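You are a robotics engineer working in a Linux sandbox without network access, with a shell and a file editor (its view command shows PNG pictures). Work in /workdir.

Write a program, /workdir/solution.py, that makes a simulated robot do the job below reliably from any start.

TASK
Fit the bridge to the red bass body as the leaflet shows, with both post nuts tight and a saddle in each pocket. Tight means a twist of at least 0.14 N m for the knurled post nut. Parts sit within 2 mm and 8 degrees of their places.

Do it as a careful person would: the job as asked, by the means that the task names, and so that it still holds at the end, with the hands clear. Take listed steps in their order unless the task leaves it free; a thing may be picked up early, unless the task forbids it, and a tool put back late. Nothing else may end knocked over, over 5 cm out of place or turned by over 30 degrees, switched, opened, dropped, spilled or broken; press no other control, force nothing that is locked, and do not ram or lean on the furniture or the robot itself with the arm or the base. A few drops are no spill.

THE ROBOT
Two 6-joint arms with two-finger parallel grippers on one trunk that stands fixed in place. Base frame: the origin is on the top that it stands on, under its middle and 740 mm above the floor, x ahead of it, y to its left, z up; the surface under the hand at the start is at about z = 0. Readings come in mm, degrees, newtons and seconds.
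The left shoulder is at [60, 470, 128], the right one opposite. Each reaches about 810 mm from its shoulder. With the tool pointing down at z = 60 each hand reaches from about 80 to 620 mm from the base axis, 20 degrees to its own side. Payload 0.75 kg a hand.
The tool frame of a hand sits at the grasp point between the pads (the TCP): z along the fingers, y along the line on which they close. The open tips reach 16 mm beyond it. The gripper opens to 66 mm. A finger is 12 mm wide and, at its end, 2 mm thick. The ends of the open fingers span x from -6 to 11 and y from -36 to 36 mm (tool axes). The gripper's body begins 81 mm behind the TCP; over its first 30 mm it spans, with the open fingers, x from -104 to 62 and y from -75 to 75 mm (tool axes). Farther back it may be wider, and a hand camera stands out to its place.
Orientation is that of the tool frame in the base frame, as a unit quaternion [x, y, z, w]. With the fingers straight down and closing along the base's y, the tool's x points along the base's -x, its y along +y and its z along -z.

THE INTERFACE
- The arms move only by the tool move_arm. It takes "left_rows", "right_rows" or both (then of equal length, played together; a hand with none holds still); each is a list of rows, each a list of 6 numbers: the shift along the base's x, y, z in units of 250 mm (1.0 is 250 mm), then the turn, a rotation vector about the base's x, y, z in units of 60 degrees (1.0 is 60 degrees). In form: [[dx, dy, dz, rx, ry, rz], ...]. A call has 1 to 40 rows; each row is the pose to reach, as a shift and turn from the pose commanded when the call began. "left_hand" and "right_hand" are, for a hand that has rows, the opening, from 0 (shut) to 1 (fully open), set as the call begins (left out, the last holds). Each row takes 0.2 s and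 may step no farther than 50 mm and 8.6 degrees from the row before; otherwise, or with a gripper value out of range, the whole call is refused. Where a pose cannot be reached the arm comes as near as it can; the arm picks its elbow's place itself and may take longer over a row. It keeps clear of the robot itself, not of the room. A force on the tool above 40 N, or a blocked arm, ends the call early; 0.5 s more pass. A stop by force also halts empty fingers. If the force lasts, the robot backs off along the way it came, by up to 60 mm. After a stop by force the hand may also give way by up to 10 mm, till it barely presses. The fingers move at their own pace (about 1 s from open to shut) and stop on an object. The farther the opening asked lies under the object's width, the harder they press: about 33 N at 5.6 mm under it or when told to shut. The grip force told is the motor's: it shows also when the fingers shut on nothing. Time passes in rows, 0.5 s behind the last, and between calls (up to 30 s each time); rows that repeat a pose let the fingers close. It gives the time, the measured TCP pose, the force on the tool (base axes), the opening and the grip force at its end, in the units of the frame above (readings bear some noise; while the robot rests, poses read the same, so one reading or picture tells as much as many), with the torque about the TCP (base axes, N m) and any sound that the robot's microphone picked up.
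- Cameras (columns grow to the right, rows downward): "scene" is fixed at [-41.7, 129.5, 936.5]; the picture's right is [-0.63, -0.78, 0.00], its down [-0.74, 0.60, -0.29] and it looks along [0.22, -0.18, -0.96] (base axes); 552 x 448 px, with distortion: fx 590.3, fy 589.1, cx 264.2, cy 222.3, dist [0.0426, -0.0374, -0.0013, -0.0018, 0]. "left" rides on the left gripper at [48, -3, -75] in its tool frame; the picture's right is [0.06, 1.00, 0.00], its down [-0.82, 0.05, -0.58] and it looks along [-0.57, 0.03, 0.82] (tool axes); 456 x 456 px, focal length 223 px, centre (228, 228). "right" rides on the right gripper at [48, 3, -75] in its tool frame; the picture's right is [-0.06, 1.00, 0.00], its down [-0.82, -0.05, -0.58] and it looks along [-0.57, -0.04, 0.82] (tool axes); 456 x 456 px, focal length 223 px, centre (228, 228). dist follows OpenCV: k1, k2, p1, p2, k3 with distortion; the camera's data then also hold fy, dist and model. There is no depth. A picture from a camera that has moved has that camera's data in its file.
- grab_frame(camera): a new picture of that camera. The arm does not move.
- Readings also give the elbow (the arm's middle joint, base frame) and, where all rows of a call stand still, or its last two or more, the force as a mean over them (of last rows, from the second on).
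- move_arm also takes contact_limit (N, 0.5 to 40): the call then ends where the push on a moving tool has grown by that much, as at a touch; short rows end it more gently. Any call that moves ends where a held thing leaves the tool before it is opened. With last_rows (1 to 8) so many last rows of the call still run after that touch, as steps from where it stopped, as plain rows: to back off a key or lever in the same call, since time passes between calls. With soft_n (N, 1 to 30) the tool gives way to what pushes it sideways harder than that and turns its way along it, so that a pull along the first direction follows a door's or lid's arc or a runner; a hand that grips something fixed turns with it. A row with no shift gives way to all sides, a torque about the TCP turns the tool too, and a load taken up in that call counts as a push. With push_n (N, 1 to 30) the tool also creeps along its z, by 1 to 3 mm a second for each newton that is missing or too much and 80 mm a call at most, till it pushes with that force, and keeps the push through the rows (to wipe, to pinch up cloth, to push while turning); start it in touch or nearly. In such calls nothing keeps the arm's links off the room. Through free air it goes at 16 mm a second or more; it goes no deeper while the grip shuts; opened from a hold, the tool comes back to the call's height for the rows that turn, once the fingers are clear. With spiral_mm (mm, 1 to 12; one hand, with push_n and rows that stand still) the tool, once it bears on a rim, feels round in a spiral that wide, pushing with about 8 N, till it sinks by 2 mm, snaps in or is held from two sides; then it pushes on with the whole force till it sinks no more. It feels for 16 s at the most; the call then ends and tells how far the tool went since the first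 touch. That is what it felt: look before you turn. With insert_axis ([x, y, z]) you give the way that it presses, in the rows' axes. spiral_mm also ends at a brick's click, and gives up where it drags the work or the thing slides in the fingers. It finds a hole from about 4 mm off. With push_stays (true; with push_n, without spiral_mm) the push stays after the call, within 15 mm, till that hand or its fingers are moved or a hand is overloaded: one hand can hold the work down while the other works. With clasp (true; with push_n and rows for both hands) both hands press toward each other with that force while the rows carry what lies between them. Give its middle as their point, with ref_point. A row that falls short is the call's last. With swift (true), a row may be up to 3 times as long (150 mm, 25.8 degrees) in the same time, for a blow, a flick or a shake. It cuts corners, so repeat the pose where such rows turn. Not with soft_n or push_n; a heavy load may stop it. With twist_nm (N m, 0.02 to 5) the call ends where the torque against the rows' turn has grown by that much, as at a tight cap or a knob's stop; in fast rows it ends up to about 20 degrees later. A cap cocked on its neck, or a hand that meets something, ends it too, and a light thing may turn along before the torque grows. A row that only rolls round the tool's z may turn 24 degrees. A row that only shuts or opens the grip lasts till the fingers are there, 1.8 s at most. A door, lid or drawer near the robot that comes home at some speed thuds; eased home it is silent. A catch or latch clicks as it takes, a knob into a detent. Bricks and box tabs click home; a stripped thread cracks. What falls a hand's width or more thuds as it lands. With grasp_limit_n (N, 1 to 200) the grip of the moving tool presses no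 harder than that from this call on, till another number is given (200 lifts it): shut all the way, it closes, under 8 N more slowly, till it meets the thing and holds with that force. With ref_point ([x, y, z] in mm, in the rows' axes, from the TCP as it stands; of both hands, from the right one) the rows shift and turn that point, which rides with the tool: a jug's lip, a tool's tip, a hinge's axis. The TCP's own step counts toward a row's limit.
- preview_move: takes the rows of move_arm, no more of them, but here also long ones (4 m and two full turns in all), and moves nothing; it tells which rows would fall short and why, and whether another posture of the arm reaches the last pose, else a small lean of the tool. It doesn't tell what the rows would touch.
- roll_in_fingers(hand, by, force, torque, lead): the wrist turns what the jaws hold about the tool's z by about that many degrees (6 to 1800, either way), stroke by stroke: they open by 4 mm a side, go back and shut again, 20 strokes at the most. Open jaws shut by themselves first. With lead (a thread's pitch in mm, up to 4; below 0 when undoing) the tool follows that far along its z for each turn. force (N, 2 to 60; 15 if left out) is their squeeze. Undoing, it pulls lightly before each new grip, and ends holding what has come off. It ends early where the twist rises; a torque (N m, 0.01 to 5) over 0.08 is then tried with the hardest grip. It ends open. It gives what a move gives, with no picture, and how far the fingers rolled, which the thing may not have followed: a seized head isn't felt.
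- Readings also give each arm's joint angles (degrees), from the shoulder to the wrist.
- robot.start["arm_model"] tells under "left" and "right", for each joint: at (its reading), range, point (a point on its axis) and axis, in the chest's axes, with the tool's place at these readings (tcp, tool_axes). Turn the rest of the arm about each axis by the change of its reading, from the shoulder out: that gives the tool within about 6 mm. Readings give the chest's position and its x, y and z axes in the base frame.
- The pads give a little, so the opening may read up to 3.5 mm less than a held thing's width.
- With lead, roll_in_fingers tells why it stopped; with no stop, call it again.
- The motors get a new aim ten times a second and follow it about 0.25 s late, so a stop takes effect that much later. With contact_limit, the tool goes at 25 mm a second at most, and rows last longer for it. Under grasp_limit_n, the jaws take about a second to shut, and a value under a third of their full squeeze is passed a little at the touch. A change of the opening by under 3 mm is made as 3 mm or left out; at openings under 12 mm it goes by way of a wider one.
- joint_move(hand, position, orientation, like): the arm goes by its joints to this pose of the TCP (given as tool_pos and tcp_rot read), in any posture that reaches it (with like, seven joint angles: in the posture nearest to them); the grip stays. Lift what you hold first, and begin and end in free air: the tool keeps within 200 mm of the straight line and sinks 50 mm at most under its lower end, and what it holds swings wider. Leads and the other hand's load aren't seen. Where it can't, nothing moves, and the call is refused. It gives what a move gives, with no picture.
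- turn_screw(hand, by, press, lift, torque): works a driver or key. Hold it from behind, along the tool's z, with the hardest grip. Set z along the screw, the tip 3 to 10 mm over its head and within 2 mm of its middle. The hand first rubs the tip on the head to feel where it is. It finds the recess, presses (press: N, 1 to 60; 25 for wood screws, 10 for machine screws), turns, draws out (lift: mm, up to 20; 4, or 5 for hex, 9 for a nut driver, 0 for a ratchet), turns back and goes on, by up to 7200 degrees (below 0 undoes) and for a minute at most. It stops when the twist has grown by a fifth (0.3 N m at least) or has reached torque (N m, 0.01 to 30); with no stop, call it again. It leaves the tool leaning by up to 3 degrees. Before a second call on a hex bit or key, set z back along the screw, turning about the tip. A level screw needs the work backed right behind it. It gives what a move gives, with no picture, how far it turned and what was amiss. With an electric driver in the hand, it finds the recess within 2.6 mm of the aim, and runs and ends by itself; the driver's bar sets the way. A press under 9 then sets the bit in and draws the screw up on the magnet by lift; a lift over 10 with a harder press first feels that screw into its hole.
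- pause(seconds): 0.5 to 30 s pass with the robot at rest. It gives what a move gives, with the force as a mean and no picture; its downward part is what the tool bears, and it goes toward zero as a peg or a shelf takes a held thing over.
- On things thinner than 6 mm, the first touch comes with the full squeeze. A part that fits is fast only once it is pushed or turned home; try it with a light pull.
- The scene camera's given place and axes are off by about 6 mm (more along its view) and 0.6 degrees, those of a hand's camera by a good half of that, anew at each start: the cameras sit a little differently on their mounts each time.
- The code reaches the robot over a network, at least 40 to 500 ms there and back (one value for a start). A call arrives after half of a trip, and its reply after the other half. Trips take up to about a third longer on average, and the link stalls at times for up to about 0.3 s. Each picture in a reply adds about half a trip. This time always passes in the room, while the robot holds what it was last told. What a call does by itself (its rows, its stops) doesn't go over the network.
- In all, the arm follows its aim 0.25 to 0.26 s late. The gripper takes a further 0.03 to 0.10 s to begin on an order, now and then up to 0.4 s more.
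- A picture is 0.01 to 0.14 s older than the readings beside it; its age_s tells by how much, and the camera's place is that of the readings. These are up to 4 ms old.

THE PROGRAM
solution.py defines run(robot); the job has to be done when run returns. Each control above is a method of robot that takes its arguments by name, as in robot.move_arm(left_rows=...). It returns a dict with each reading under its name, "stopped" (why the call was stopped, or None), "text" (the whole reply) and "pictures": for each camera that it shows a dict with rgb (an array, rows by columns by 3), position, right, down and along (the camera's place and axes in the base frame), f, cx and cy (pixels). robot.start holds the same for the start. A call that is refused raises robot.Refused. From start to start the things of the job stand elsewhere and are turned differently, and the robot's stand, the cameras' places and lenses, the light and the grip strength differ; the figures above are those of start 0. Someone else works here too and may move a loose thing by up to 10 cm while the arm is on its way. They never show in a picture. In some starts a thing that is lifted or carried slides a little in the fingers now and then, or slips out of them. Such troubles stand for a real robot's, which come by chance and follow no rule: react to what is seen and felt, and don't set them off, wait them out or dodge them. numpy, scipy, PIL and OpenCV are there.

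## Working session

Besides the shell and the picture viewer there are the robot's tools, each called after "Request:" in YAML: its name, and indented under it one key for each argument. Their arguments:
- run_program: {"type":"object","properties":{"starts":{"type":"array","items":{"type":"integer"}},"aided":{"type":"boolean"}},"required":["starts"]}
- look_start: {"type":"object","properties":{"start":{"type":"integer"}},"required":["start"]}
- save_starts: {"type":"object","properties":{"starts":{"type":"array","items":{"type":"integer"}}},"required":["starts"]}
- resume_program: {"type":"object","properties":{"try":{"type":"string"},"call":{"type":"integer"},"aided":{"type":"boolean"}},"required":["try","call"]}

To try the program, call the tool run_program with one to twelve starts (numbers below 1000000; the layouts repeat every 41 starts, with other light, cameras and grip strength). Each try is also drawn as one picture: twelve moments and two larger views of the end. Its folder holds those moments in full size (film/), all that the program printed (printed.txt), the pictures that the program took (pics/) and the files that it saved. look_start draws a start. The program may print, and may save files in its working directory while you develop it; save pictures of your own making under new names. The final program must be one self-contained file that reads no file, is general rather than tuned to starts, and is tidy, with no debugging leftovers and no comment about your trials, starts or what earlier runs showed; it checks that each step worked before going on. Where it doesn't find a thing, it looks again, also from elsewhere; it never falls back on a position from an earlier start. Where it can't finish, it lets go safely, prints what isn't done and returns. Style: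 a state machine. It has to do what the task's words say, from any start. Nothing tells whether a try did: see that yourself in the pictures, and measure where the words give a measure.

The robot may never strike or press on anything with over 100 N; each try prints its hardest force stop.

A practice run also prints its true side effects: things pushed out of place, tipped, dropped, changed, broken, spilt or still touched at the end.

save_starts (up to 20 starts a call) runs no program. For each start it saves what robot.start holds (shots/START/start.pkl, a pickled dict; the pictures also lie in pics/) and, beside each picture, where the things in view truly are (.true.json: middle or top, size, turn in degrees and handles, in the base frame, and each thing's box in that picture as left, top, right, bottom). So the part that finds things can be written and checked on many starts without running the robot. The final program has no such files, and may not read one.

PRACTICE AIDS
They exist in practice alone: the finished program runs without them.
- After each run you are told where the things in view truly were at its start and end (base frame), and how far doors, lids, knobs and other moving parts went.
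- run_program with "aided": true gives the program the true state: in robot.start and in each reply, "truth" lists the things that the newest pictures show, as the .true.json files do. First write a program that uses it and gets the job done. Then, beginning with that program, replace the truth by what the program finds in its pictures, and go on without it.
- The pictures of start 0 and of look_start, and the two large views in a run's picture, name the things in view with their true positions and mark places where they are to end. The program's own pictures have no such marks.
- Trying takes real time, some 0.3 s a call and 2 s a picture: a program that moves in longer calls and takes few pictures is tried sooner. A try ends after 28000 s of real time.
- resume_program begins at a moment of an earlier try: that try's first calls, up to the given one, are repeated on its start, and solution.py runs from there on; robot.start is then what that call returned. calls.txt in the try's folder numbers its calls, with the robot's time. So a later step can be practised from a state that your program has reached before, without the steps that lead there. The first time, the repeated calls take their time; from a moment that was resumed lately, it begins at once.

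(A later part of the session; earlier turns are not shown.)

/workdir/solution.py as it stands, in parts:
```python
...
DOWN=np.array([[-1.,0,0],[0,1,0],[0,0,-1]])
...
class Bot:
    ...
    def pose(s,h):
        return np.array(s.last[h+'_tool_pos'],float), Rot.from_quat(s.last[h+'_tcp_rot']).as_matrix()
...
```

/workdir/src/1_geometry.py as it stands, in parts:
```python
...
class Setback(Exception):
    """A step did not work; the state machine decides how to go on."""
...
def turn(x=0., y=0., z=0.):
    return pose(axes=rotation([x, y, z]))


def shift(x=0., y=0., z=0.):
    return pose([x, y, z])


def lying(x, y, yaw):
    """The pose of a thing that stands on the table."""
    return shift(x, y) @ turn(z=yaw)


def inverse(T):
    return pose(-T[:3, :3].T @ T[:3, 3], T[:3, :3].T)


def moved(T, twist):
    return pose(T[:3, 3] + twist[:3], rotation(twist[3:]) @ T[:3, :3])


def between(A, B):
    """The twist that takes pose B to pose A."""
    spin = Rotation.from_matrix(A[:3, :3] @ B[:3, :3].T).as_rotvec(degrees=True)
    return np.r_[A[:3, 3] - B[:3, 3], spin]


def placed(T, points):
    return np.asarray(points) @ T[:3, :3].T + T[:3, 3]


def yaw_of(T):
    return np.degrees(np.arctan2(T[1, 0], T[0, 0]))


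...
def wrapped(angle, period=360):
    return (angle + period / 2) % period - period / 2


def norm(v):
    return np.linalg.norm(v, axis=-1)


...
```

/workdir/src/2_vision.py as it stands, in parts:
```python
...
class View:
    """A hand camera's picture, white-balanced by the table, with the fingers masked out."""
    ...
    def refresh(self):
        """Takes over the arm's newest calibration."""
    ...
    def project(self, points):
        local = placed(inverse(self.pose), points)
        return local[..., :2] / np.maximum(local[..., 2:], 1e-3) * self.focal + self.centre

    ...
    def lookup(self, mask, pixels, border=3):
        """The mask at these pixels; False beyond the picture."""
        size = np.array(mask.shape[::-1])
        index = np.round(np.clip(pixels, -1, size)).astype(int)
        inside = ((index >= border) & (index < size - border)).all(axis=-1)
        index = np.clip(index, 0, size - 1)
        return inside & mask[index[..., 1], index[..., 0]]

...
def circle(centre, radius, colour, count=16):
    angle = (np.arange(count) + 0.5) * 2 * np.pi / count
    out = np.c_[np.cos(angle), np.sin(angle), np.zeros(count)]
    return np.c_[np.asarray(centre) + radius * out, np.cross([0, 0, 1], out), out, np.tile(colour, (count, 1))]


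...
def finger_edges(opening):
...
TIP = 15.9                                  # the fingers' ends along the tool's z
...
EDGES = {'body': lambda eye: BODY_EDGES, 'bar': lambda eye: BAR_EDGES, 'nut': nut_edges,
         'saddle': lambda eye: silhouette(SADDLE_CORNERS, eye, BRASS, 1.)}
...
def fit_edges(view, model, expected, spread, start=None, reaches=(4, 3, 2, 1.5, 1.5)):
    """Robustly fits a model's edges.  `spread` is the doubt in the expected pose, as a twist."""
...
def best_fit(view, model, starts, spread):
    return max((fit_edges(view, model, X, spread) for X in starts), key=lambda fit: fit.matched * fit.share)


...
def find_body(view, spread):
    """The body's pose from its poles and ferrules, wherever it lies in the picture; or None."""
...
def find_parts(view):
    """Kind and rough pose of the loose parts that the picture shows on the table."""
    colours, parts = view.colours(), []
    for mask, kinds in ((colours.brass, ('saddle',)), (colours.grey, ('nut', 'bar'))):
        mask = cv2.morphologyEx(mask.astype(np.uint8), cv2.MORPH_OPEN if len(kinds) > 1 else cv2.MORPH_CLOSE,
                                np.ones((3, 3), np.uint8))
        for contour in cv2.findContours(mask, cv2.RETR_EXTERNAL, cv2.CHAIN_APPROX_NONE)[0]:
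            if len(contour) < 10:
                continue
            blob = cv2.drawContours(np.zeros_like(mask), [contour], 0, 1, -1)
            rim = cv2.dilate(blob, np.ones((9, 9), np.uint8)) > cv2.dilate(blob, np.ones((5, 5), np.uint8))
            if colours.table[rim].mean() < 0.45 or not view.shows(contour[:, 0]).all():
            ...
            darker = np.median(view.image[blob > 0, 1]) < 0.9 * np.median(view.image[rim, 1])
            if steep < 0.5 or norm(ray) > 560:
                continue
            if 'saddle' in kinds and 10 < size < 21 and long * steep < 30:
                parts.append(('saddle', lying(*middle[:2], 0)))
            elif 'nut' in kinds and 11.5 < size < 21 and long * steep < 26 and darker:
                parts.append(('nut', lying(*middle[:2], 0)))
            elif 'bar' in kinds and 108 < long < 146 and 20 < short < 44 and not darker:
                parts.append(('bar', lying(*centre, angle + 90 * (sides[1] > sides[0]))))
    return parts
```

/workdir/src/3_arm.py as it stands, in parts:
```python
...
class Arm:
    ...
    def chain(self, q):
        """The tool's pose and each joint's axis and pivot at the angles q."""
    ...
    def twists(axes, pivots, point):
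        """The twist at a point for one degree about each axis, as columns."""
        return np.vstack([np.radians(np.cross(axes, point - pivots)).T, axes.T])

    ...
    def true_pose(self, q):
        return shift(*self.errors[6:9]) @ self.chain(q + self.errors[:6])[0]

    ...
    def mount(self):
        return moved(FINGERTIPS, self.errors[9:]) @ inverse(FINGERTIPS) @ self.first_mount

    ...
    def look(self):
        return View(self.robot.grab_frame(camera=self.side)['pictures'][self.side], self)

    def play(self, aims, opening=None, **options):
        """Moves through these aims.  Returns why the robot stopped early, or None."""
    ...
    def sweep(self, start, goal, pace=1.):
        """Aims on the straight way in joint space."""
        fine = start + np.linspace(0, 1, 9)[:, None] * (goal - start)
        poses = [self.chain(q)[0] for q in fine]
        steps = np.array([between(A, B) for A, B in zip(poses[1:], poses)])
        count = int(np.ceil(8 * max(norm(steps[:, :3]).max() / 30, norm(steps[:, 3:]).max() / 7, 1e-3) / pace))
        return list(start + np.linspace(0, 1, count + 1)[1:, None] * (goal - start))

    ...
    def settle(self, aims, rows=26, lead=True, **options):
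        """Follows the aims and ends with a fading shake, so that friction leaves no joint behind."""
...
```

```bash
cd /workdir/src && python3 - <<'E'
s=open('2_vision.py').read()
s=s.replace('''    """Kind and rough pose of the loose parts that the picture shows on the table."""
    colours, parts = view.colours(), []
''','''    """Kind and rough pose of the loose parts on the table, and the mask of the table with these parts."""
    colours, parts = view.colours(), []
    clear = colours.table.copy()
''').replace('''                parts.append(('bar', lying(*centre, angle + 90 * (sides[1] > sides[0]))))
    return parts
''','''                parts.append(('bar', lying(*centre, angle + 90 * (sides[1] > sides[0]))))
            else:
                continue
            clear |= cv2.dilate(blob, np.ones((7, 7), np.uint8)) > 0
    return parts, clear
''')
open('2_vision.py','w').write(s)
E
cat > 4_world.py <<'E'

# ------------------------------------------------------------------ what is known of the table

class Thing:
    def __init__(self, kind, X):
        self.kind, self.pose = kind, X


Sighting = namedtuple('Sighting', 'arm joints thing local root')
ARM_DOUBT = np.array([2, 1, 1, 5, 2, 4] + [2, 2, 2] + [0.15, 0.15, 0.4, 0.25, 0.25, 0.25])
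SIGHTING_DOUBT = np.array([0.3, 0.3, 0.3, 0.12, 0.12, 0.12])
PLANAR = [0, 1, 5]                          # the parts of a twist that leave a thing flat on the table


class Calibration:
    """Finds both arms' errors, and the things' poses, that explain all sightings best."""

    def __init__(self, arms):
        self.arms, self.sightings = arms, []

    def add(self, view, thing, X, root):
        self.sightings.append(Sighting(view.arm, view.joints, thing, inverse(view.pose) @ X, root))

    def add_pose(self, view, thing, fit):
        far = max(1, norm(fit.pose[:3, 3] - view.pose[:3, 3]) / 200)
        covariance = fit.covariance + np.diag((far * SIGHTING_DOUBT) ** 2)
        self.add(view, thing, fit.pose, np.linalg.inv(np.linalg.cholesky(covariance)))

    def add_bearing(self, view, thing, X, doubt):
        across = np.linalg.svd((placed(X, [0, 0, 7]) - view.pose[:3, 3])[None])[2][1:]
        self.add(view, thing, X, np.c_[across / doubt, np.zeros((2, 3))])

    def solve(self):
        things = list(dict.fromkeys(sighting.thing for sighting in self.sightings))
        for rounds_left in range(4, -1, -1):
            stiffness = np.r_[np.tile(ARM_DOUBT ** -2, 2), np.full(3 * len(things), 1e-4)]
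            matrix = np.diag(stiffness)
            pull = -stiffness * np.r_[self.arms[0].errors, self.arms[1].errors, np.zeros(3 * len(things))]
            for sighting in self.sightings:
                miss, slopes = self.linearise(sighting)
                index = np.r_[15 * self.arms.index(sighting.arm) + np.arange(15),
                              30 + 3 * things.index(sighting.thing) + np.arange(3)]
                weight = 1 / (1 + miss @ miss / (16 * 6 ** rounds_left))
                matrix[np.ix_(index, index)] += weight * slopes.T @ slopes
                pull[index] -= weight * slopes.T @ miss
            step = np.linalg.solve(matrix, pull)
            for arm, change in zip(self.arms, step[:30].reshape(2, 15)):
                arm.errors = arm.errors + change
            for thing, (x, y, yaw) in zip(things, step[30:].reshape(-1, 3)):
                thing.pose = moved(thing.pose, np.array([x, y, 0, 0, 0, yaw]))

    @staticmethod
    def linearise(sighting):
        arm = sighting.arm
        tool, axes, pivots = arm.chain(sighting.joints + arm.errors[:6])
        seen = tool @ arm.mount @ sighting.local
        slopes = np.c_[arm.twists(axes, pivots, seen[:3, 3]), np.eye(6)[:, :3],
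                       np.vstack([tool[:3, :3], np.zeros((3, 3))]),
                       arm.twists(tool[:3, :3].T, (tool @ FINGERTIPS)[:3, 3], seen[:3, 3]), -np.eye(6)[:, PLANAR]]
        miss = between(shift(*arm.errors[6:9]) @ seen, sighting.thing.pose)
        return sighting.root @ miss, sighting.root @ slopes


def hand_hull(opening):
    """Spheres (x, y, z, radius in the tool frame) that stand for the fingers, the gripper and the wrist."""
    back = np.array([0, 10, 22, 36, 50, 65, 80.])
    fingers = [[x, side * (opening / 2 + y), TIP - b, 0] for b in back for side in (1, -1)
               for x in (-1.4 - 0.36 * b, 3.5, 8.5 + 0.2 * b) for y in (0.1 * b, 1.7 + 0.44 * b)]
    gripper = [[x, y, z, 0] for x in np.linspace(-104, 62, 6) for y in np.linspace(-75, 75, 5) for z in (-81, -111)]
    return np.array(fingers + gripper + [[55, 0, -85, 25], [0, 0, -150, 50], [0, 0, -200, 50]])


def part_hull(kind):
    if kind == 'bar':
        return np.array([[x, y, 4, 7] for x in np.linspace(-56, 56, 11) for y in (-7, 7)])
    return np.array([[0, 0, 7, 10.]])


class Terrain:
    """Distances to all that stands on the table, from where the pictures show bare table."""

    CELL = 4.
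    CORNER = np.array([-100., -480., 0.])

    def __init__(self, views, body):
        cells = np.stack(np.mgrid[:200, :240, :1], axis=-1)[:, :, 0] * self.CELL + self.CORNER
        bare = np.zeros(cells.shape[:2], bool)
        for view in views:
            bare |= view.lookup(find_parts(view)[1], view.project(cells)) & (norm(cells - view.pose[:3, 3]) < 650)
        taken = ndimage.binary_opening(~bare, np.ones((2, 2)))
        x, y, _ = np.moveaxis(placed(inverse(body), cells), 2, 0)
        on_body = (np.abs(x) < 156) & (y > -355) & (y < 94)
        large = ndimage.maximum_filter(ndimage.minimum_filter(taken & ~on_body, 27), 27)
        run = np.cumsum(large, axis=0)
        run -= np.maximum.accumulate(np.where(large, 0, run), axis=0)
        height = np.where(taken, np.where(on_body, 42., 28.), 0)
        height[(np.abs(x) < 52) & (y < -50) & (y > -190)] = 52
        height[(np.abs(x) < 64) & (np.abs(y) < 15)] = 68
        height[large] = np.minimum(265, 10 + 2.05 * self.CELL * run[large])     # a leaflet leans back
        height[norm(cells) < 50] = 40
        height[norm(cells) < 28] = 400                                          # the robot's own mast
        self.height = height
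        solid = np.arange(72) * self.CELL + 1 < height[..., None]
        distance = ndimage.distance_transform_edt(~solid) - ndimage.distance_transform_edt(solid)
        self.distance = (self.CELL * (distance - 0.5 * np.sign(distance))).astype(np.float32)

    def clearance(self, spheres, parts=()):
        """The least gap between these spheres and the terrain or the parts."""
        index = (spheres[:, :3] - self.CORNER) / self.CELL
        gap = (ndimage.map_coordinates(self.distance, index.T, order=1, mode='nearest') - spheres[:, 3]).min()
        low = spheres[spheres[:, 2] < 50]
        for part in parts if len(low) else ():
            other = carried(part.pose, part_hull(part.kind))
            gap = min(gap, (norm(low[:, None, :3] - other[:, :3]) - low[:, 3:] - other[:, 3]).min())
        return gap


def carried(T, spheres):
    return np.c_[placed(T, spheres[:, :3]), spheres[:, 3]]


def crowding(gap, wanted=9.):
    """The cost of coming this near to something."""
    return max(0, wanted - gap) + 5 * max(0, 2 - gap)

E
cat > 5_job.py <<'E'

# ------------------------------------------------------------------ the job

# width between the pads, opening on the way down, the tips' height, the part's middle along the tool's x
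Grip = namedtuple('Grip', 'width opening height along')
GRIPS = {'bar': Grip(28, 42, 3., 3.), 'nut': Grip(18, 30, 3., 0.5), 'saddle': Grip(12, 26, 5.2, 2.5)}
SYMMETRY = {'bar': 180, 'saddle': 180, 'nut': 1}
Plan = namedtuple('Plan', 'cost arm grip direct')
HOVER = 40.


def grip_pose(kind, spin, lean):
    """The tool's pose in the part's frame."""
    grip = GRIPS[kind]
    middle = grip.along if lean == 0 else 3.5
    height = max(grip.height, 2 + 5.5 * abs(np.sin(np.radians(lean))))
    return turn(z=spin) @ shift(z=height + 2.5) @ turn(y=lean) @ DOWN @ shift(-middle, 0, 2.5 - TIP)


def backed(T, distance):
    return T @ shift(z=-distance)


class Job:
    def __init__(self, robot):
        self.robot = robot
        self.left, self.right = self.arms = [Arm(robot, side) for side in ('left', 'right')]
        self.fitter = self.right
        self.calibration = Calibration(self.arms)
        self.body = self.terrain = None
        self.parts, self.views = [], []
        self.part = self.plan = self.held = None

    # ---- getting about

    def hull(self, arm, opening=None):
        spheres = hand_hull(arm.opening if opening is None else opening)
        if self.held is not None and self.plan.arm is arm:
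            spheres = np.vstack([spheres, carried(self.held, part_hull(self.part.kind))])
        return spheres

    def gap(self, T, hull, parts=()):
        return self.terrain.clearance(carried(T, hull), parts) if self.terrain else 99.

    def drawn_in(self, arm, q, height, radius):
        """Joint angles like q, with the tool at least this high and at most this far from the shoulder."""
        T = arm.true_pose(q)
        outward = (T[:3, 3] - arm.shoulder) * [1, 1, 0]
        for pull in range(int(max(0, norm(outward) - radius)), 300, 15):
            via = arm.solve(shift(*-pull * outward[:2] / norm(outward), max(0, height - T[2, 3])) @ T, q)
            if via is not None:
                return via
        return q

    def route(self, arm, goal):
        """Aims that lead to the goal, as clear of everything as can be."""
        hull, routes = self.hull(arm), []
        for rank, (height, radius) in enumerate([(0, 999), (110, 999), (140, 520), (190, 440), (250, 360), (320, 330)]):
            for ends in ((0, 1), (0,), (1,))[:3 if rank else 1]:
                stops = [arm.aim] + [self.drawn_in(arm, (arm.aim, goal)[end], height, radius) for end in ends] + [goal]
                aims = [q for a, b in zip(stops, stops[1:]) if norm(a - b) > 0.01 for q in arm.sweep(a, b)] or [goal]
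                poses = [arm.true_pose(q) for q in [arm.aim] + aims]
                poses += [moved(A, between(B, A) / 2) for A, B in zip(poses, poses[1:])]
                gaps = [min(self.gap(T, hull), T[2, 3] - TIP - 10) for T in poses]
                allowed = min(20, gaps[0] - 1, gaps[len(aims)] - 1)
                if min(gaps) >= allowed:
                    return aims
                routes.append((allowed - min(gaps), len(routes), aims))
        return min(routes)[2]

    def travel(self, arm, T, rows=12, opening=None):
        """Takes the tool to T through free air, and lets it settle there."""
        goal = arm.solve(T)
        if goal is None:
            raise Setback('a pose is out of reach')
        for other in self.arms:
            if other is not arm:
                self.park(other)
        arm.settle(self.route(arm, goal), rows, lead=False, opening=opening)

    def park(self, arm):
        rest = shift(320, np.sign(arm.shoulder[1]) * 400, 290) @ DOWN
        if norm(arm.tool[:3, 3] - rest[:3, 3]) > 60:
            arm.play(self.route(arm, arm.solve(rest)))

    def viewpoints(self, arm, target, distances, headings, leans, ahead=14):
        """Reachable poses, clear of everything, from which the camera sees the target above the fingers."""
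        outward = np.degrees(np.arctan2(*(target - arm.shoulder)[1::-1]))
        for distance in distances:
            for lean in leans:
                for heading in headings:
                    attitude = turn(z=outward + heading) @ turn(y=-lean) @ DOWN
                    ray = (attitude @ turn(y=-ahead))[:3, 2]
                    T = shift(*target - distance * ray - attitude[:3, :3] @ arm.mount[:3, 3]) @ attitude
                    if arm.stretch(T) > 12 and self.gap(T, self.hull(arm)) > 25 and arm.solve(T) is not None:
                        yield T

    # ---- seeing

    def find_fingers(self, view):
        """Sets the camera's place on the gripper from the open fingers' outline."""
        edges, arm = finger_edges(FULL_OPENING), view.arm
        view.hidden[:] = False
        starts = [view.tool @ shift(x, y) for x in (-6, -2, 2, 6) for y in (-4, 0, 4)]
        fit = max((fit_edges(view, lambda eye: edges, view.tool, [5, 5, 5, .02, .02, .02], start, (8, 5, 3, 2, 1.5, 1.5))
                   for start in starts), key=lambda fit: fit.matched)
        DBG.note('fingers', arm.side, fit.matched, round(fit.share, 2), between(fit.pose, view.tool))  #dbg
        if fit.share > 0.6:
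            arm.first_mount = inverse(fit.pose) @ view.pose
        view.refresh()
        return fit.share > 0.6

    def sight_body(self, view):
        """Looks for the body's marks anywhere in the picture and calibrates the arm by them."""
        spread = [30, 30, 15, 5, 5, 20]
        X = find_body(view, spread)
        fit = None if X is None else fit_edges(view, EDGES['body'], X, spread, reaches=(2, 1.5, 1.5))
        DBG.note('body', view.arm.side, fit and (fit.matched, round(fit.share, 2), between(fit.pose, np.eye(4))))  #dbg
        if fit is None or fit.share < 0.5 or fit.matched < 70:
            return False
        self.body = self.body or Thing('body', lying(*fit.pose[:2, 3], yaw_of(fit.pose)))
        self.calibration.add_pose(view, self.body, fit)
        self.calibration.solve()
        return True

    def notice(self, view):
        """Enters the parts that a picture shows into the list of parts.  Returns them with their poses."""
        view.refresh()
        noticed = []
        for kind, X in find_parts(view)[0]:
            known = [part for part in self.parts if part.kind == kind and norm((part.pose - X)[:2, 3]) < 18]
            if not known:
                known = [Thing(kind, X)]
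                self.parts += known
            noticed.append((known[0], X))
        return noticed

    def measure(self, view, part, height_doubt=1.2):
        """Fits the part where it is expected on the table.  Returns its pose as seen."""
        starts = [part.pose]
        for kind, X in find_parts(view)[0]:
            if kind == part.kind and norm((part.pose - X)[:2, 3]) < 25:
                yaws = range(0, 180, 20) if kind == 'saddle' else [0]
                starts += [X @ turn(z=yaw) for yaw in yaws]
        spread = [4, 4, height_doubt, 0.5, 0.5, 0.01 if part.kind == 'nut' else 15]
        fit = best_fit(view, EDGES[part.kind], starts, spread)
        yaw = yaw_of(part.pose) + wrapped(yaw_of(fit.pose) - yaw_of(part.pose), SYMMETRY[part.kind])
        X = fit.pose @ turn(z=yaw - yaw_of(fit.pose))
        DBG.note('measure', part.kind, fit.matched, round(fit.share, 2), between(X, np.eye(4)))  #dbg
        DBG.show(view, fit, part.kind)  #dbg
        return fit._replace(pose=X)

    # ---- planning

    def plans(self, kind, X, arms, others):
        """Ways to take hold of a part at X."""
        hull = hand_hull(GRIPS[kind].opening)
        for arm in arms:
            for spin in range(0, 360, {'bar': 180, 'saddle': 90, 'nut': 30}[kind]):
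                for lean in (0, 6, -6, 12, -12, 18, -18, 25, -25, 32, -32, 40, -40):
                    grip = grip_pose(kind, spin, lean)
                    low, high = X @ grip, backed(X @ grip, HOVER)
                    stretch = min(arm.stretch(low), arm.stretch(high) + 4)
                    if stretch < 11:
                        continue
                    direct = arm is self.fitter and lean == 0 and (kind != 'saddle' or spin % 180 == 0)
                    gap = min(self.gap(low, hull, others), self.gap(backed(low, HOVER / 2), hull, others))
                    cost = crowding(gap) + 0.15 * abs(lean) + 0.15 * max(0, 20 - stretch) + 8 * (not direct)
                    yield Plan(cost + 0.02 * max(0, 30 - gap), arm, grip, direct)

    def best_plan(self, kind, X, arms):
        others = [part for part in self.parts if part is not self.part]
        for plan in sorted(self.plans(kind, X, arms, others), key=lambda plan: plan.cost):
            q = plan.arm.solve(X @ plan.grip)
            if q is not None and abs(q[5]) < 160:
                return plan
        return None

    # ---- states

    def survey(self):
        """Looks the table over with both hands' cameras and calibrates the arms."""
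        self.views, self.parts = [], []
        for arm in (self.right, self.left):
            side, fingers_found = np.sign(arm.shoulder[1]), False
            for x, y, lean in ((450, 190, 25), (430, 170, 0), (280, 170, 0), (120, 170, 0)):
                self.travel(arm, shift(x, side * y, 235) @ turn(y=-lean) @ DOWN, opening=FULL_OPENING)
                self.views.append(arm.look())
                fingers_found = fingers_found or self.find_fingers(self.views[-1])
                self.sight_body(self.views[-1])
        if self.body is None:
            raise Setback('the body is not in sight')
        middle = placed(self.body.pose, [0, -40, 45])
        for arm, headings in ((self.left, (0, -35, 35)), (self.right, (0, 90, -90, 180))):
            for heading in headings:
                distances = range(250 if arm is self.fitter else 280, 520, 20)
                for T in self.viewpoints(arm, middle, distances, [heading], (0, 12, -12, 24, 36), ahead=22):
                    if T[2, 3] > 170:
                        self.travel(arm, T)
                        self.views.append(arm.look())
                        self.sight_body(self.views[-1])
                        break
        for view in self.views:
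            for part, X in self.notice(view):
                self.calibration.add_bearing(view, part, X, 3. if part.kind == 'bar' else 1.5)
        self.calibration.solve()
        for view in self.views:
            view.refresh()
        self.terrain = Terrain(self.views, self.body.pose)
        DBG.world(self)  #dbg

E
cd /workdir; cat > src/debug.py <<'E'

# ------------------------------------------------------------------ development only
import pickle, os, sys, time
np.set_printoptions(precision=2, suppress=True, linewidth=200)
class Logged:
    def __init__(s, robot): s._r = robot; s.start = robot.start; s.Refused = robot.Refused; s.n = 0; s.log = []
    def __getattr__(s, name):
        if name.startswith('_'): raise AttributeError(name)
        f = getattr(s._r, name)
        def call(**k):
            o = f(**k); s.n += 1
            s.log.append((name, {a: b for a, b in k.items()}, {a: b for a, b in o.items() if a != 'pictures'}))
            if name not in ('grab_frame', 'preview_move') and (o.get('stopped') or name != 'move_arm' or set(k) & {'push_n', 'spiral_mm', 'twist_nm'}):
                print('   #%d' % s.n, name, {a: b for a, b in k.items() if 'rows' not in a}, 'stopped:', o.get('stopped'), '|', ' '.join(l for l in o['text'].split('\n') if not l.startswith(('left_', 'right_', 'chest', 'clock'))))
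            return o
        return call
    def __reduce__(s): return (int, (0,))
class Debug:
    robot = None; fits = {}; count = 0; quiet = False
    def note(s, *a):
        if not s.quiet: print('#%d' % (s.robot.n if s.robot else 0), *a)
    def fit(s, view, fit, points, good, shown):
        if len(s.fits) > 300: s.fits.clear()
        s.fits[id(fit.covariance)] = (fit.covariance, view.project(points), good, shown)
    def landing(s, arm):
        s.last_landing = between(arm.true_pose(arm.joints), arm.true_pose(arm.aim))
    def show(s, view, fits, name, half=None, sc=None):
        fits = [fits] if isinstance(fits, Fit) else fits
        U = np.vstack([s.fits[id(f.covariance)][1][s.fits[id(f.covariance)][3]] for f in fits] + [np.zeros((0, 2))])
        if not len(U): U = np.array([[0, 0], [456, 456.]])
        lo, hi = U.min(0), U.max(0); half = half or int(max(40, (hi - lo).max() / 2 + 15)); c = ((lo + hi) / 2).astype(int)
        sc = 300 / half / 2 * (1.5 if half > 70 else 1)
        im = cv2.copyMakeBorder((255 * (view.rgb[..., ::-1] / 255.) ** .75).astype(np.uint8), half, half, half, half, 0)[c[1]:c[1] + 2 * half, c[0]:c[0] + 2 * half]
        im = cv2.resize(im, None, fx=sc, fy=sc, interpolation=cv2.INTER_CUBIC)
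        for f in fits:
            _, uv, good, shown = s.fits[id(f.covariance)]
            for u, g, sh in zip(uv - c + half, good, shown):
                if sh: cv2.circle(im, tuple(np.round(((u + .5) * sc - .5) * 16).astype(int)), 13, (255, 255, 0) if g else (255, 0, 255), -1, cv2.LINE_AA, 4)
        if s.robot is None: s.image = im; return
        os.makedirs('dbg', exist_ok=True); s.count += 1
        cv2.imwrite('dbg/%03d_%s.png' % (s.robot.n, name), im)
    def world(s, job):
        for a in job.arms: print(a.side, 'errors', a.errors)
        print('body', between(job.body.pose, np.eye(4))[PLANAR], 'parts', [(p.kind, *np.round(between(p.pose, np.eye(4))[PLANAR]).astype(int).tolist()) for p in job.parts])
        print('chi', [(x.arm.side[0] + x.thing.kind[:2], round(float(norm(Calibration.linearise(x)[0])), 1)) for x in job.calibration.sightings if x.thing.kind == 'body' or norm(Calibration.linearise(x)[0]) > 2])
        h = job.terrain.height; im = cv2.applyColorMap((255 * np.sqrt(np.minimum(h, 265) / 265)).astype(np.uint8), cv2.COLORMAP_VIRIDIS)
        im = cv2.resize(im.transpose(1, 0, 2)[::-1], None, fx=2, fy=2, interpolation=cv2.INTER_NEAREST)
        for p in job.parts:
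            for x, y, z, r in carried(p.pose, part_hull(p.kind)):
                cv2.circle(im, (int((x + 100) / 2), int((480 - y) / 2)), int(r / 2), {'bar': (255, 255, 255), 'nut': (0, 0, 255), 'saddle': (0, 255, 255)}[p.kind], -1)
        cv2.imwrite('terrain.png', im)
    def checkpoint(s, job, name):
        import copy
        j = copy.copy(job); j.views = []
        if j.terrain is not None:
            j.terrain = copy.copy(j.terrain); j.terrain.distance = j.terrain.distance.astype(np.float16)
        os.makedirs('ck', exist_ok=True)
        class P(pickle.Pickler):
            def persistent_id(self, o):
                return o.__name__ if isinstance(o, type) and globals().get(o.__name__) is o and o.__module__ == __name__ else None
        import gzip
        with gzip.open('ck/%03d_%s.pkl' % (s.robot.n, name), 'wb', 1) as f: P(f, protocol=1).dump(j)
    def load(s, path, robot=None):
        import gzip
        class U(pickle.Unpickler):
            def persistent_load(self, name): return globals()[name]
        with gzip.open(path, 'rb') as f: j = U(f).load()
        if j.terrain is not None: j.terrain.distance = j.terrain.distance.astype(np.float32)
        j.robot = robot
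        for a in j.arms: a.robot = robot
        return j
    def begin(s, robot):
        s.robot = Logged(robot); s.t0 = time.time(); return s.robot
    def end(s):
        pickle.dump(s.robot.log, open('log.pkl', 'wb')); print('calls', s.robot.n, 'real s', round(time.time() - s.t0), 'cpu', round(time.process_time()))
DBG = Debug()
E
cat > build.sh <<'E'
#!/bin/bash
# build.sh [tail-file]: development build;  build.sh final: the clean program
cd /workdir
if [ "$1" = final ]; then cat src/[1-9]_*.py | grep -v '#dbg$' > solution.py
else cat src/[1-8]_*.py src/debug.py > tmp/lib.py; cat tmp/lib.py ${1:-src/9_run.py} > solution.py; fi
python3 -m py_compile solution.py
E
chmod +x build.sh; cat > dev/x1.py <<'E'
def run(robot):
    robot = DBG.begin(robot)
    try:
        job = Job(robot); job.survey(); DBG.checkpoint(job, 'survey')
        pickle.dump([(v.arm.side, v.joints, v.opening, v.rgb) for v in job.views], open('views.pkl', 'wb'))
    finally:
        DBG.end()
E
./build.sh dev/x1.py
cat > tmp/q.py <<'E'
exec(open('tmp/lib.py').read())
import json
class R: pass
for s in range(0,40):
    r=R(); r.start=pickle.load(open(f'shots/{s}/start.pkl','rb')); job=Job(r); t=time.time()
    for a in job.arms:
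        v=View(r.start['pictures'][a.side],a); job.find_fingers(v)
        X=find_body(v,[30,30,15,5,5,20])
        T=json.load(open(f'shots/{s}/pics/000_{a.side}.true.json'))['things']
        print(s,a.side,'body',X if X is None else between(X,np.eye(4)),[(k,*X[:2,3].round().tolist()) for k,X in find_parts(v)[0]],'  truth',[(t['name'].split()[-1],*t['centre'][:2]) for t in T if t['name'] in('bridge bar','brass saddle','knurled post nut')])
    if s>11: break
print(time.time()-t)
E
python3 tmp/q.py
```

```text
#0 fingers left 106 0.96 [ 2.91  1.42 -0.73 -0.01 -0.    0.02]
0 left body None [('saddle', 344.0, 8.0), ('nut', 365.0, 142.0), ('bar', 335.0, 58.0), ('nut', 250.0, 144.0)]   truth [('bar', 339.0, 71.0), ('saddle', 142.0, 81.0), ('saddle', 181.0, 101.0), ('saddle', 113.0, 44.0), ('saddle', 344.0, 23.0), ('nut', 368.0, 154.0), ('nut', 253.0, 157.0)]
#0 fingers right 102 0.93 [ 2.82  1.54 -5.21 -0.01 -0.    0.01]
0 right body None [('saddle', 326.0, 36.0), ('bar', 433.0, 125.0), ('bar', 317.0, 87.0)]   truth [('bar', 339.0, 71.0), ('saddle', 142.0, 81.0), ('saddle', 181.0, 101.0), ('saddle', 113.0, 44.0), ('saddle', 344.0, 23.0), ('nut', 368.0, 154.0), ('nut', 253.0, 157.0)]
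#0 fingers left 108 0.98 [ 2.04 -0.71  1.62 -0.01  0.    0.02]
1 left body None []   truth [('bar', 300.0, -111.0), ('saddle', 160.0, -127.0), ('saddle', 317.0, -68.0), ('saddle', 457.0, -12.0), ('saddle', 147.0, -74.0), ('nut', 289.0, -1.0), ('nut', 344.0, 14.0)]
#0 fingers right 110 1.0 [ 0.25 -0.3  -3.35  0.01  0.   -0.02]
1 right body None []   truth [('bar', 300.0, -111.0), ('saddle', 160.0, -127.0), ('saddle', 317.0, -68.0), ('saddle', 457.0, -12.0), ('saddle', 147.0, -74.0), ('nut', 289.0, -1.0), ('nut', 344.0, 14.0)]
#0 fingers left 90 0.82 [-5.54 -4.24  2.7   0.01  0.   -0.01]
2 left body None [('saddle', 318.0, -25.0), ('nut', 395.0, -17.0), ('nut', 274.0, 126.0)]   truth [('bar', 285.0, 52.0), ('saddle', 83.0, -50.0), ('saddle', 316.0, -32.0), ('saddle', 125.0, 69.0), ('saddle', 235.0, -13.0), ('nut', 272.0, 119.0), ('nut', 393.0, -25.0)]
#0 fingers right 106 0.96 [-4.45  3.37  3.33  0.01  0.   -0.01]
2 right body None [('saddle', 304.0, -20.0), ('nut', 383.0, -13.0)]   truth [('bar', 285.0, 52.0), ('saddle', 83.0, -50.0), ('saddle', 316.0, -32.0), ('saddle', 125.0, 69.0), ('saddle', 235.0, -13.0), ('nut', 272.0, 119.0), ('nut', 393.0, -25.0)]
#0 fingers left 109 0.99 [ 2.27  0.03 -0.5   0.    0.   -0.01]
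3 left body None [('saddle', 471.0, -45.0), ('saddle', 457.0, -115.0), ('saddle', 219.0, 1.0), ('nut', 478.0, -0.0), ('bar', 361.0, -86.0)]   truth [('bar', 367.0, -84.0), ('saddle', 217.0, 0.0), ('saddle', 460.0, -111.0), ('saddle', 472.0, -37.0), ('saddle', 173.0, -174.0), ('nut', 103.0, -78.0), ('nut', 479.0, 7.0)]
#0 fingers right 79 0.72 [-0.35 -1.62 -1.52 -0.    0.    0.  ]
3 right body None []   truth [('bar', 367.0, -84.0), ('saddle', 217.0, 0.0), ('saddle', 460.0, -111.0), ('saddle', 472.0, -37.0), ('saddle', 173.0, -174.0), ('nut', 103.0, -78.0), ('nut', 479.0, 7.0)]
#0 fingers left 102 0.93 [ 2.96  0.26  0.47  0.01 -0.   -0.01]
4 left body None [('saddle', 341.0, 129.0), ('saddle', 266.0, 67.0), ('nut', 326.0, 78.0)]   truth [('bar', 360.0, 64.0), ('saddle', 386.0, 16.0), ('saddle', 303.0, 107.0), ('saddle', 121.0, 156.0), ('saddle', 373.0, 160.0), ('nut', 252.0, 131.0), ('nut', 359.0, 114.0)]
#0 fingers right 104 0.95 [-1.83 -2.49 -1.73 -0.    0.    0.01]
4 right body None [('saddle', 384.0, 10.0), ('saddle', 374.0, 150.0), ('saddle', 303.0, 101.0), ('nut', 358.0, 106.0), ('bar', 360.0, 57.0)]   truth [('bar', 360.0, 64.0), ('saddle', 386.0, 16.0), ('saddle', 303.0, 107.0), ('saddle', 121.0, 156.0), ('saddle', 373.0, 160.0), ('nut', 252.0, 131.0), ('nut', 359.0, 114.0)]
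#0 fingers left 110 1.0 [-0.18 -2.27  3.69 -0.    0.   -0.  ]
5 left body None [('saddle', 508.0, 153.0), ('saddle', 451.0, 23.0), ('nut', 327.0, 21.0), ('nut', 241.0, 85.0)]   truth [('bar', 125.0, 24.0), ('saddle', 424.0, 49.0), ('saddle', 517.0, 152.0), ('saddle', 168.0, -154.0), ('saddle', 464.0, 17.0), ('nut', 337.0, 12.0), ('nut', 247.0, 73.0)]
#0 fingers right 109 0.99 [ 0.95  1.43 -5.17 -0.    0.    0.01]
5 right body [ 376.21 -129.97   -2.14    1.78    1.41   -0.7 ] [('nut', 332.0, 24.0)]   truth [('bar', 125.0, 24.0), ('saddle', 424.0, 49.0), ('saddle', 517.0, 152.0), ('saddle', 168.0, -154.0), ('saddle', 464.0, 17.0), ('nut', 337.0, 12.0), ('nut', 247.0, 73.0)]
#0 fingers left 107 0.97 [ 1.28  1.57 -0.9   0.01 -0.   -0.01]
6 left body None [('saddle', 405.0, 70.0), ('saddle', 309.0, -76.0), ('bar', 359.0, -22.0)]   truth [('bar', 354.0, -20.0), ('saddle', 304.0, -74.0), ('saddle', 402.0, 71.0), ('saddle', 114.0, -94.0), ('nut', 449.0, 45.0), ('nut', 237.0, 44.0)]
#0 fingers right 110 1.0 [ 1.29  5.29 -0.23 -0.01  0.    0.02]
6 right body None [('saddle', 282.0, -43.0), ('nut', 432.0, 89.0)]   truth [('bar', 354.0, -20.0), ('saddle', 304.0, -74.0), ('saddle', 402.0, 71.0), ('saddle', 114.0, -94.0), ('nut', 449.0, 45.0), ('nut', 237.0, 44.0)]
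#0 fingers left 110 1.0 [ 0.54  1.03 -4.81 -0.01  0.    0.01]
7 left body None [('saddle', 578.0, 143.0), ('nut', 315.0, -8.0)]   truth [('bar', 412.0, 3.0), ('saddle', 456.0, 77.0), ('saddle', 221.0, -23.0), ('saddle', 205.0, 32.0), ('saddle', 557.0, 143.0), ('nut', 87.0, -6.0), ('nut', 303.0, -6.0)]
#0 fingers right 110 1.0 [-4.95  2.88  3.95  0.01  0.   -0.01]
7 right body [ 385.72 -139.33   -0.82    0.28   -1.17    1.62] [('saddle', 220.0, -29.0), ('nut', 302.0, -9.0)]   truth [('bar', 412.0, 3.0), ('saddle', 456.0, 77.0), ('saddle', 221.0, -23.0), ('saddle', 205.0, 32.0), ('saddle', 557.0, 143.0), ('nut', 87.0, -6.0), ('nut', 303.0, -6.0)]
#0 fingers left 109 0.99 [-0.93 -0.21  2.95  0.   -0.   -0.01]
8 left body None [('saddle', 344.0, 92.0), ('saddle', 309.0, -20.0), ('bar', 487.0, -19.0), ('nut', 416.0, 72.0), ('nut', 387.0, 8.0)]   truth [('bar', 468.0, -19.0), ('saddle', 296.0, -28.0), ('saddle', 329.0, 88.0), ('saddle', 100.0, -144.0), ('saddle', 200.0, 4.0), ('nut', 401.0, 69.0), ('nut', 373.0, 5.0)]
#0 fingers right 81 0.74 [-2.71  1.05 -0.48 -0.   -0.    0.  ]
8 right body None [('saddle', 346.0, 48.0), ('saddle', 316.0, -61.0), ('saddle', 224.0, -34.0), ('bar', 502.0, -45.0), ('nut', 392.0, -27.0)]   truth [('bar', 468.0, -19.0), ('saddle', 296.0, -28.0), ('saddle', 329.0, 88.0), ('saddle', 100.0, -144.0), ('saddle', 200.0, 4.0), ('nut', 401.0, 69.0), ('nut', 373.0, 5.0)]
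#0 fingers left 110 1.0 [ 1.04  0.25 -4.92 -0.    0.    0.  ]
9 left body None [('saddle', 443.0, 244.0), ('saddle', 419.0, 187.0), ('saddle', 380.0, 165.0), ('saddle', 318.0, 147.0), ('nut', 215.0, 212.0)]   truth [('bar', 73.0, 153.0), ('saddle', 408.0, 171.0), ('saddle', 305.0, 135.0), ('saddle', 435.0, 227.0), ('saddle', 369.0, 150.0), ('nut', 154.0, 34.0), ('nut', 205.0, 206.0)]
#0 fingers right 80 0.73 [ 4.7   0.41 -5.96 -0.   -0.    0.  ]
9 right body [389.06  -0.55  -0.29  -1.97  -1.15   5.42] [('saddle', 360.0, 133.0), ('saddle', 298.0, 114.0)]   truth [('bar', 73.0, 153.0), ('saddle', 408.0, 171.0), ('saddle', 305.0, 135.0), ('saddle', 435.0, 227.0), ('saddle', 369.0, 150.0), ('nut', 154.0, 34.0), ('nut', 205.0, 206.0)]
#0 fingers left 110 1.0 [-3.3  -1.3  -1.19  0.    0.   -0.01]
10 left body None []   truth [('bar', 488.0, -13.0), ('saddle', 365.0, -151.0), ('saddle', 124.0, -194.0), ('saddle', 319.0, -173.0), ('saddle', 230.0, -84.0), ('nut', 95.0, -136.0), ('nut', 408.0, -165.0)]
#0 fingers right 110 1.0 [-6.88 -3.47 11.54 -0.    0.    0.  ]
10 right body None [('saddle', 362.0, -98.0), ('saddle', 312.0, -123.0), ('nut', 407.0, -116.0)]   truth [('bar', 488.0, -13.0), ('saddle', 365.0, -151.0), ('saddle', 124.0, -194.0), ('saddle', 319.0, -173.0), ('saddle', 230.0, -84.0), ('nut', 95.0, -136.0), ('nut', 408.0, -165.0)]
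#0 fingers left 79 0.72 [-3.59 -2.87  3.96  0.    0.   -0.  ]
11 left body None []   truth [('bar', 416.0, -43.0), ('saddle', 262.0, -157.0), ('saddle', 142.0, -80.0), ('saddle', 305.0, -133.0), ('saddle', 460.0, -119.0), ('nut', 340.0, -173.0), ('nut', 226.0, -142.0)]
#0 fingers right 109 0.99 [ 0.01 -0.61 -1.47 -0.01  0.    0.01]
11 right body [ 339.24 -305.77   -4.54   -3.14   -0.04    1.85] [('saddle', 458.0, -138.0), ('saddle', 307.0, -157.0), ('saddle', 266.0, -182.0), ('bar', 411.0, -67.0), ('nut', 341.0, -193.0)]   truth [('bar', 416.0, -43.0), ('saddle', 262.0, -157.0), ('saddle', 142.0, -80.0), ('saddle', 305.0, -133.0), ('saddle', 460.0, -119.0), ('nut', 340.0, -173.0), ('nut', 226.0, -142.0)]
#0 fingers left 110 1.0 [ 4.74 -2.1  -1.58  0.01  0.   -0.02]
12 left body None [('saddle', 394.0, 140.0), ('saddle', 319.0, 64.0)]   truth [('bar', 427.0, 81.0), ('saddle', 96.0, 177.0), ('saddle', 392.0, 149.0), ('saddle', 269.0, 147.0), ('saddle', 320.0, 74.0), ('nut', 156.0, -13.0), ('nut', 270.0, 47.0)]
#0 fingers right 94 0.85 [ 6.54  3.36 -6.18 -0.01 -0.    0.01]
12 right body [386.47 -89.51   0.35  -0.27   0.04  -0.82] [('saddle', 400.0, 151.0), ('saddle', 326.0, 75.0), ('nut', 276.0, 48.0)]   truth [('bar', 427.0, 81.0), ('saddle', 96.0, 177.0), ('saddle', 392.0, 149.0), ('saddle', 269.0, 147.0), ('saddle', 320.0, 74.0), ('nut', 156.0, -13.0), ('nut', 270.0, 47.0)]
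0.8407983779907227
```

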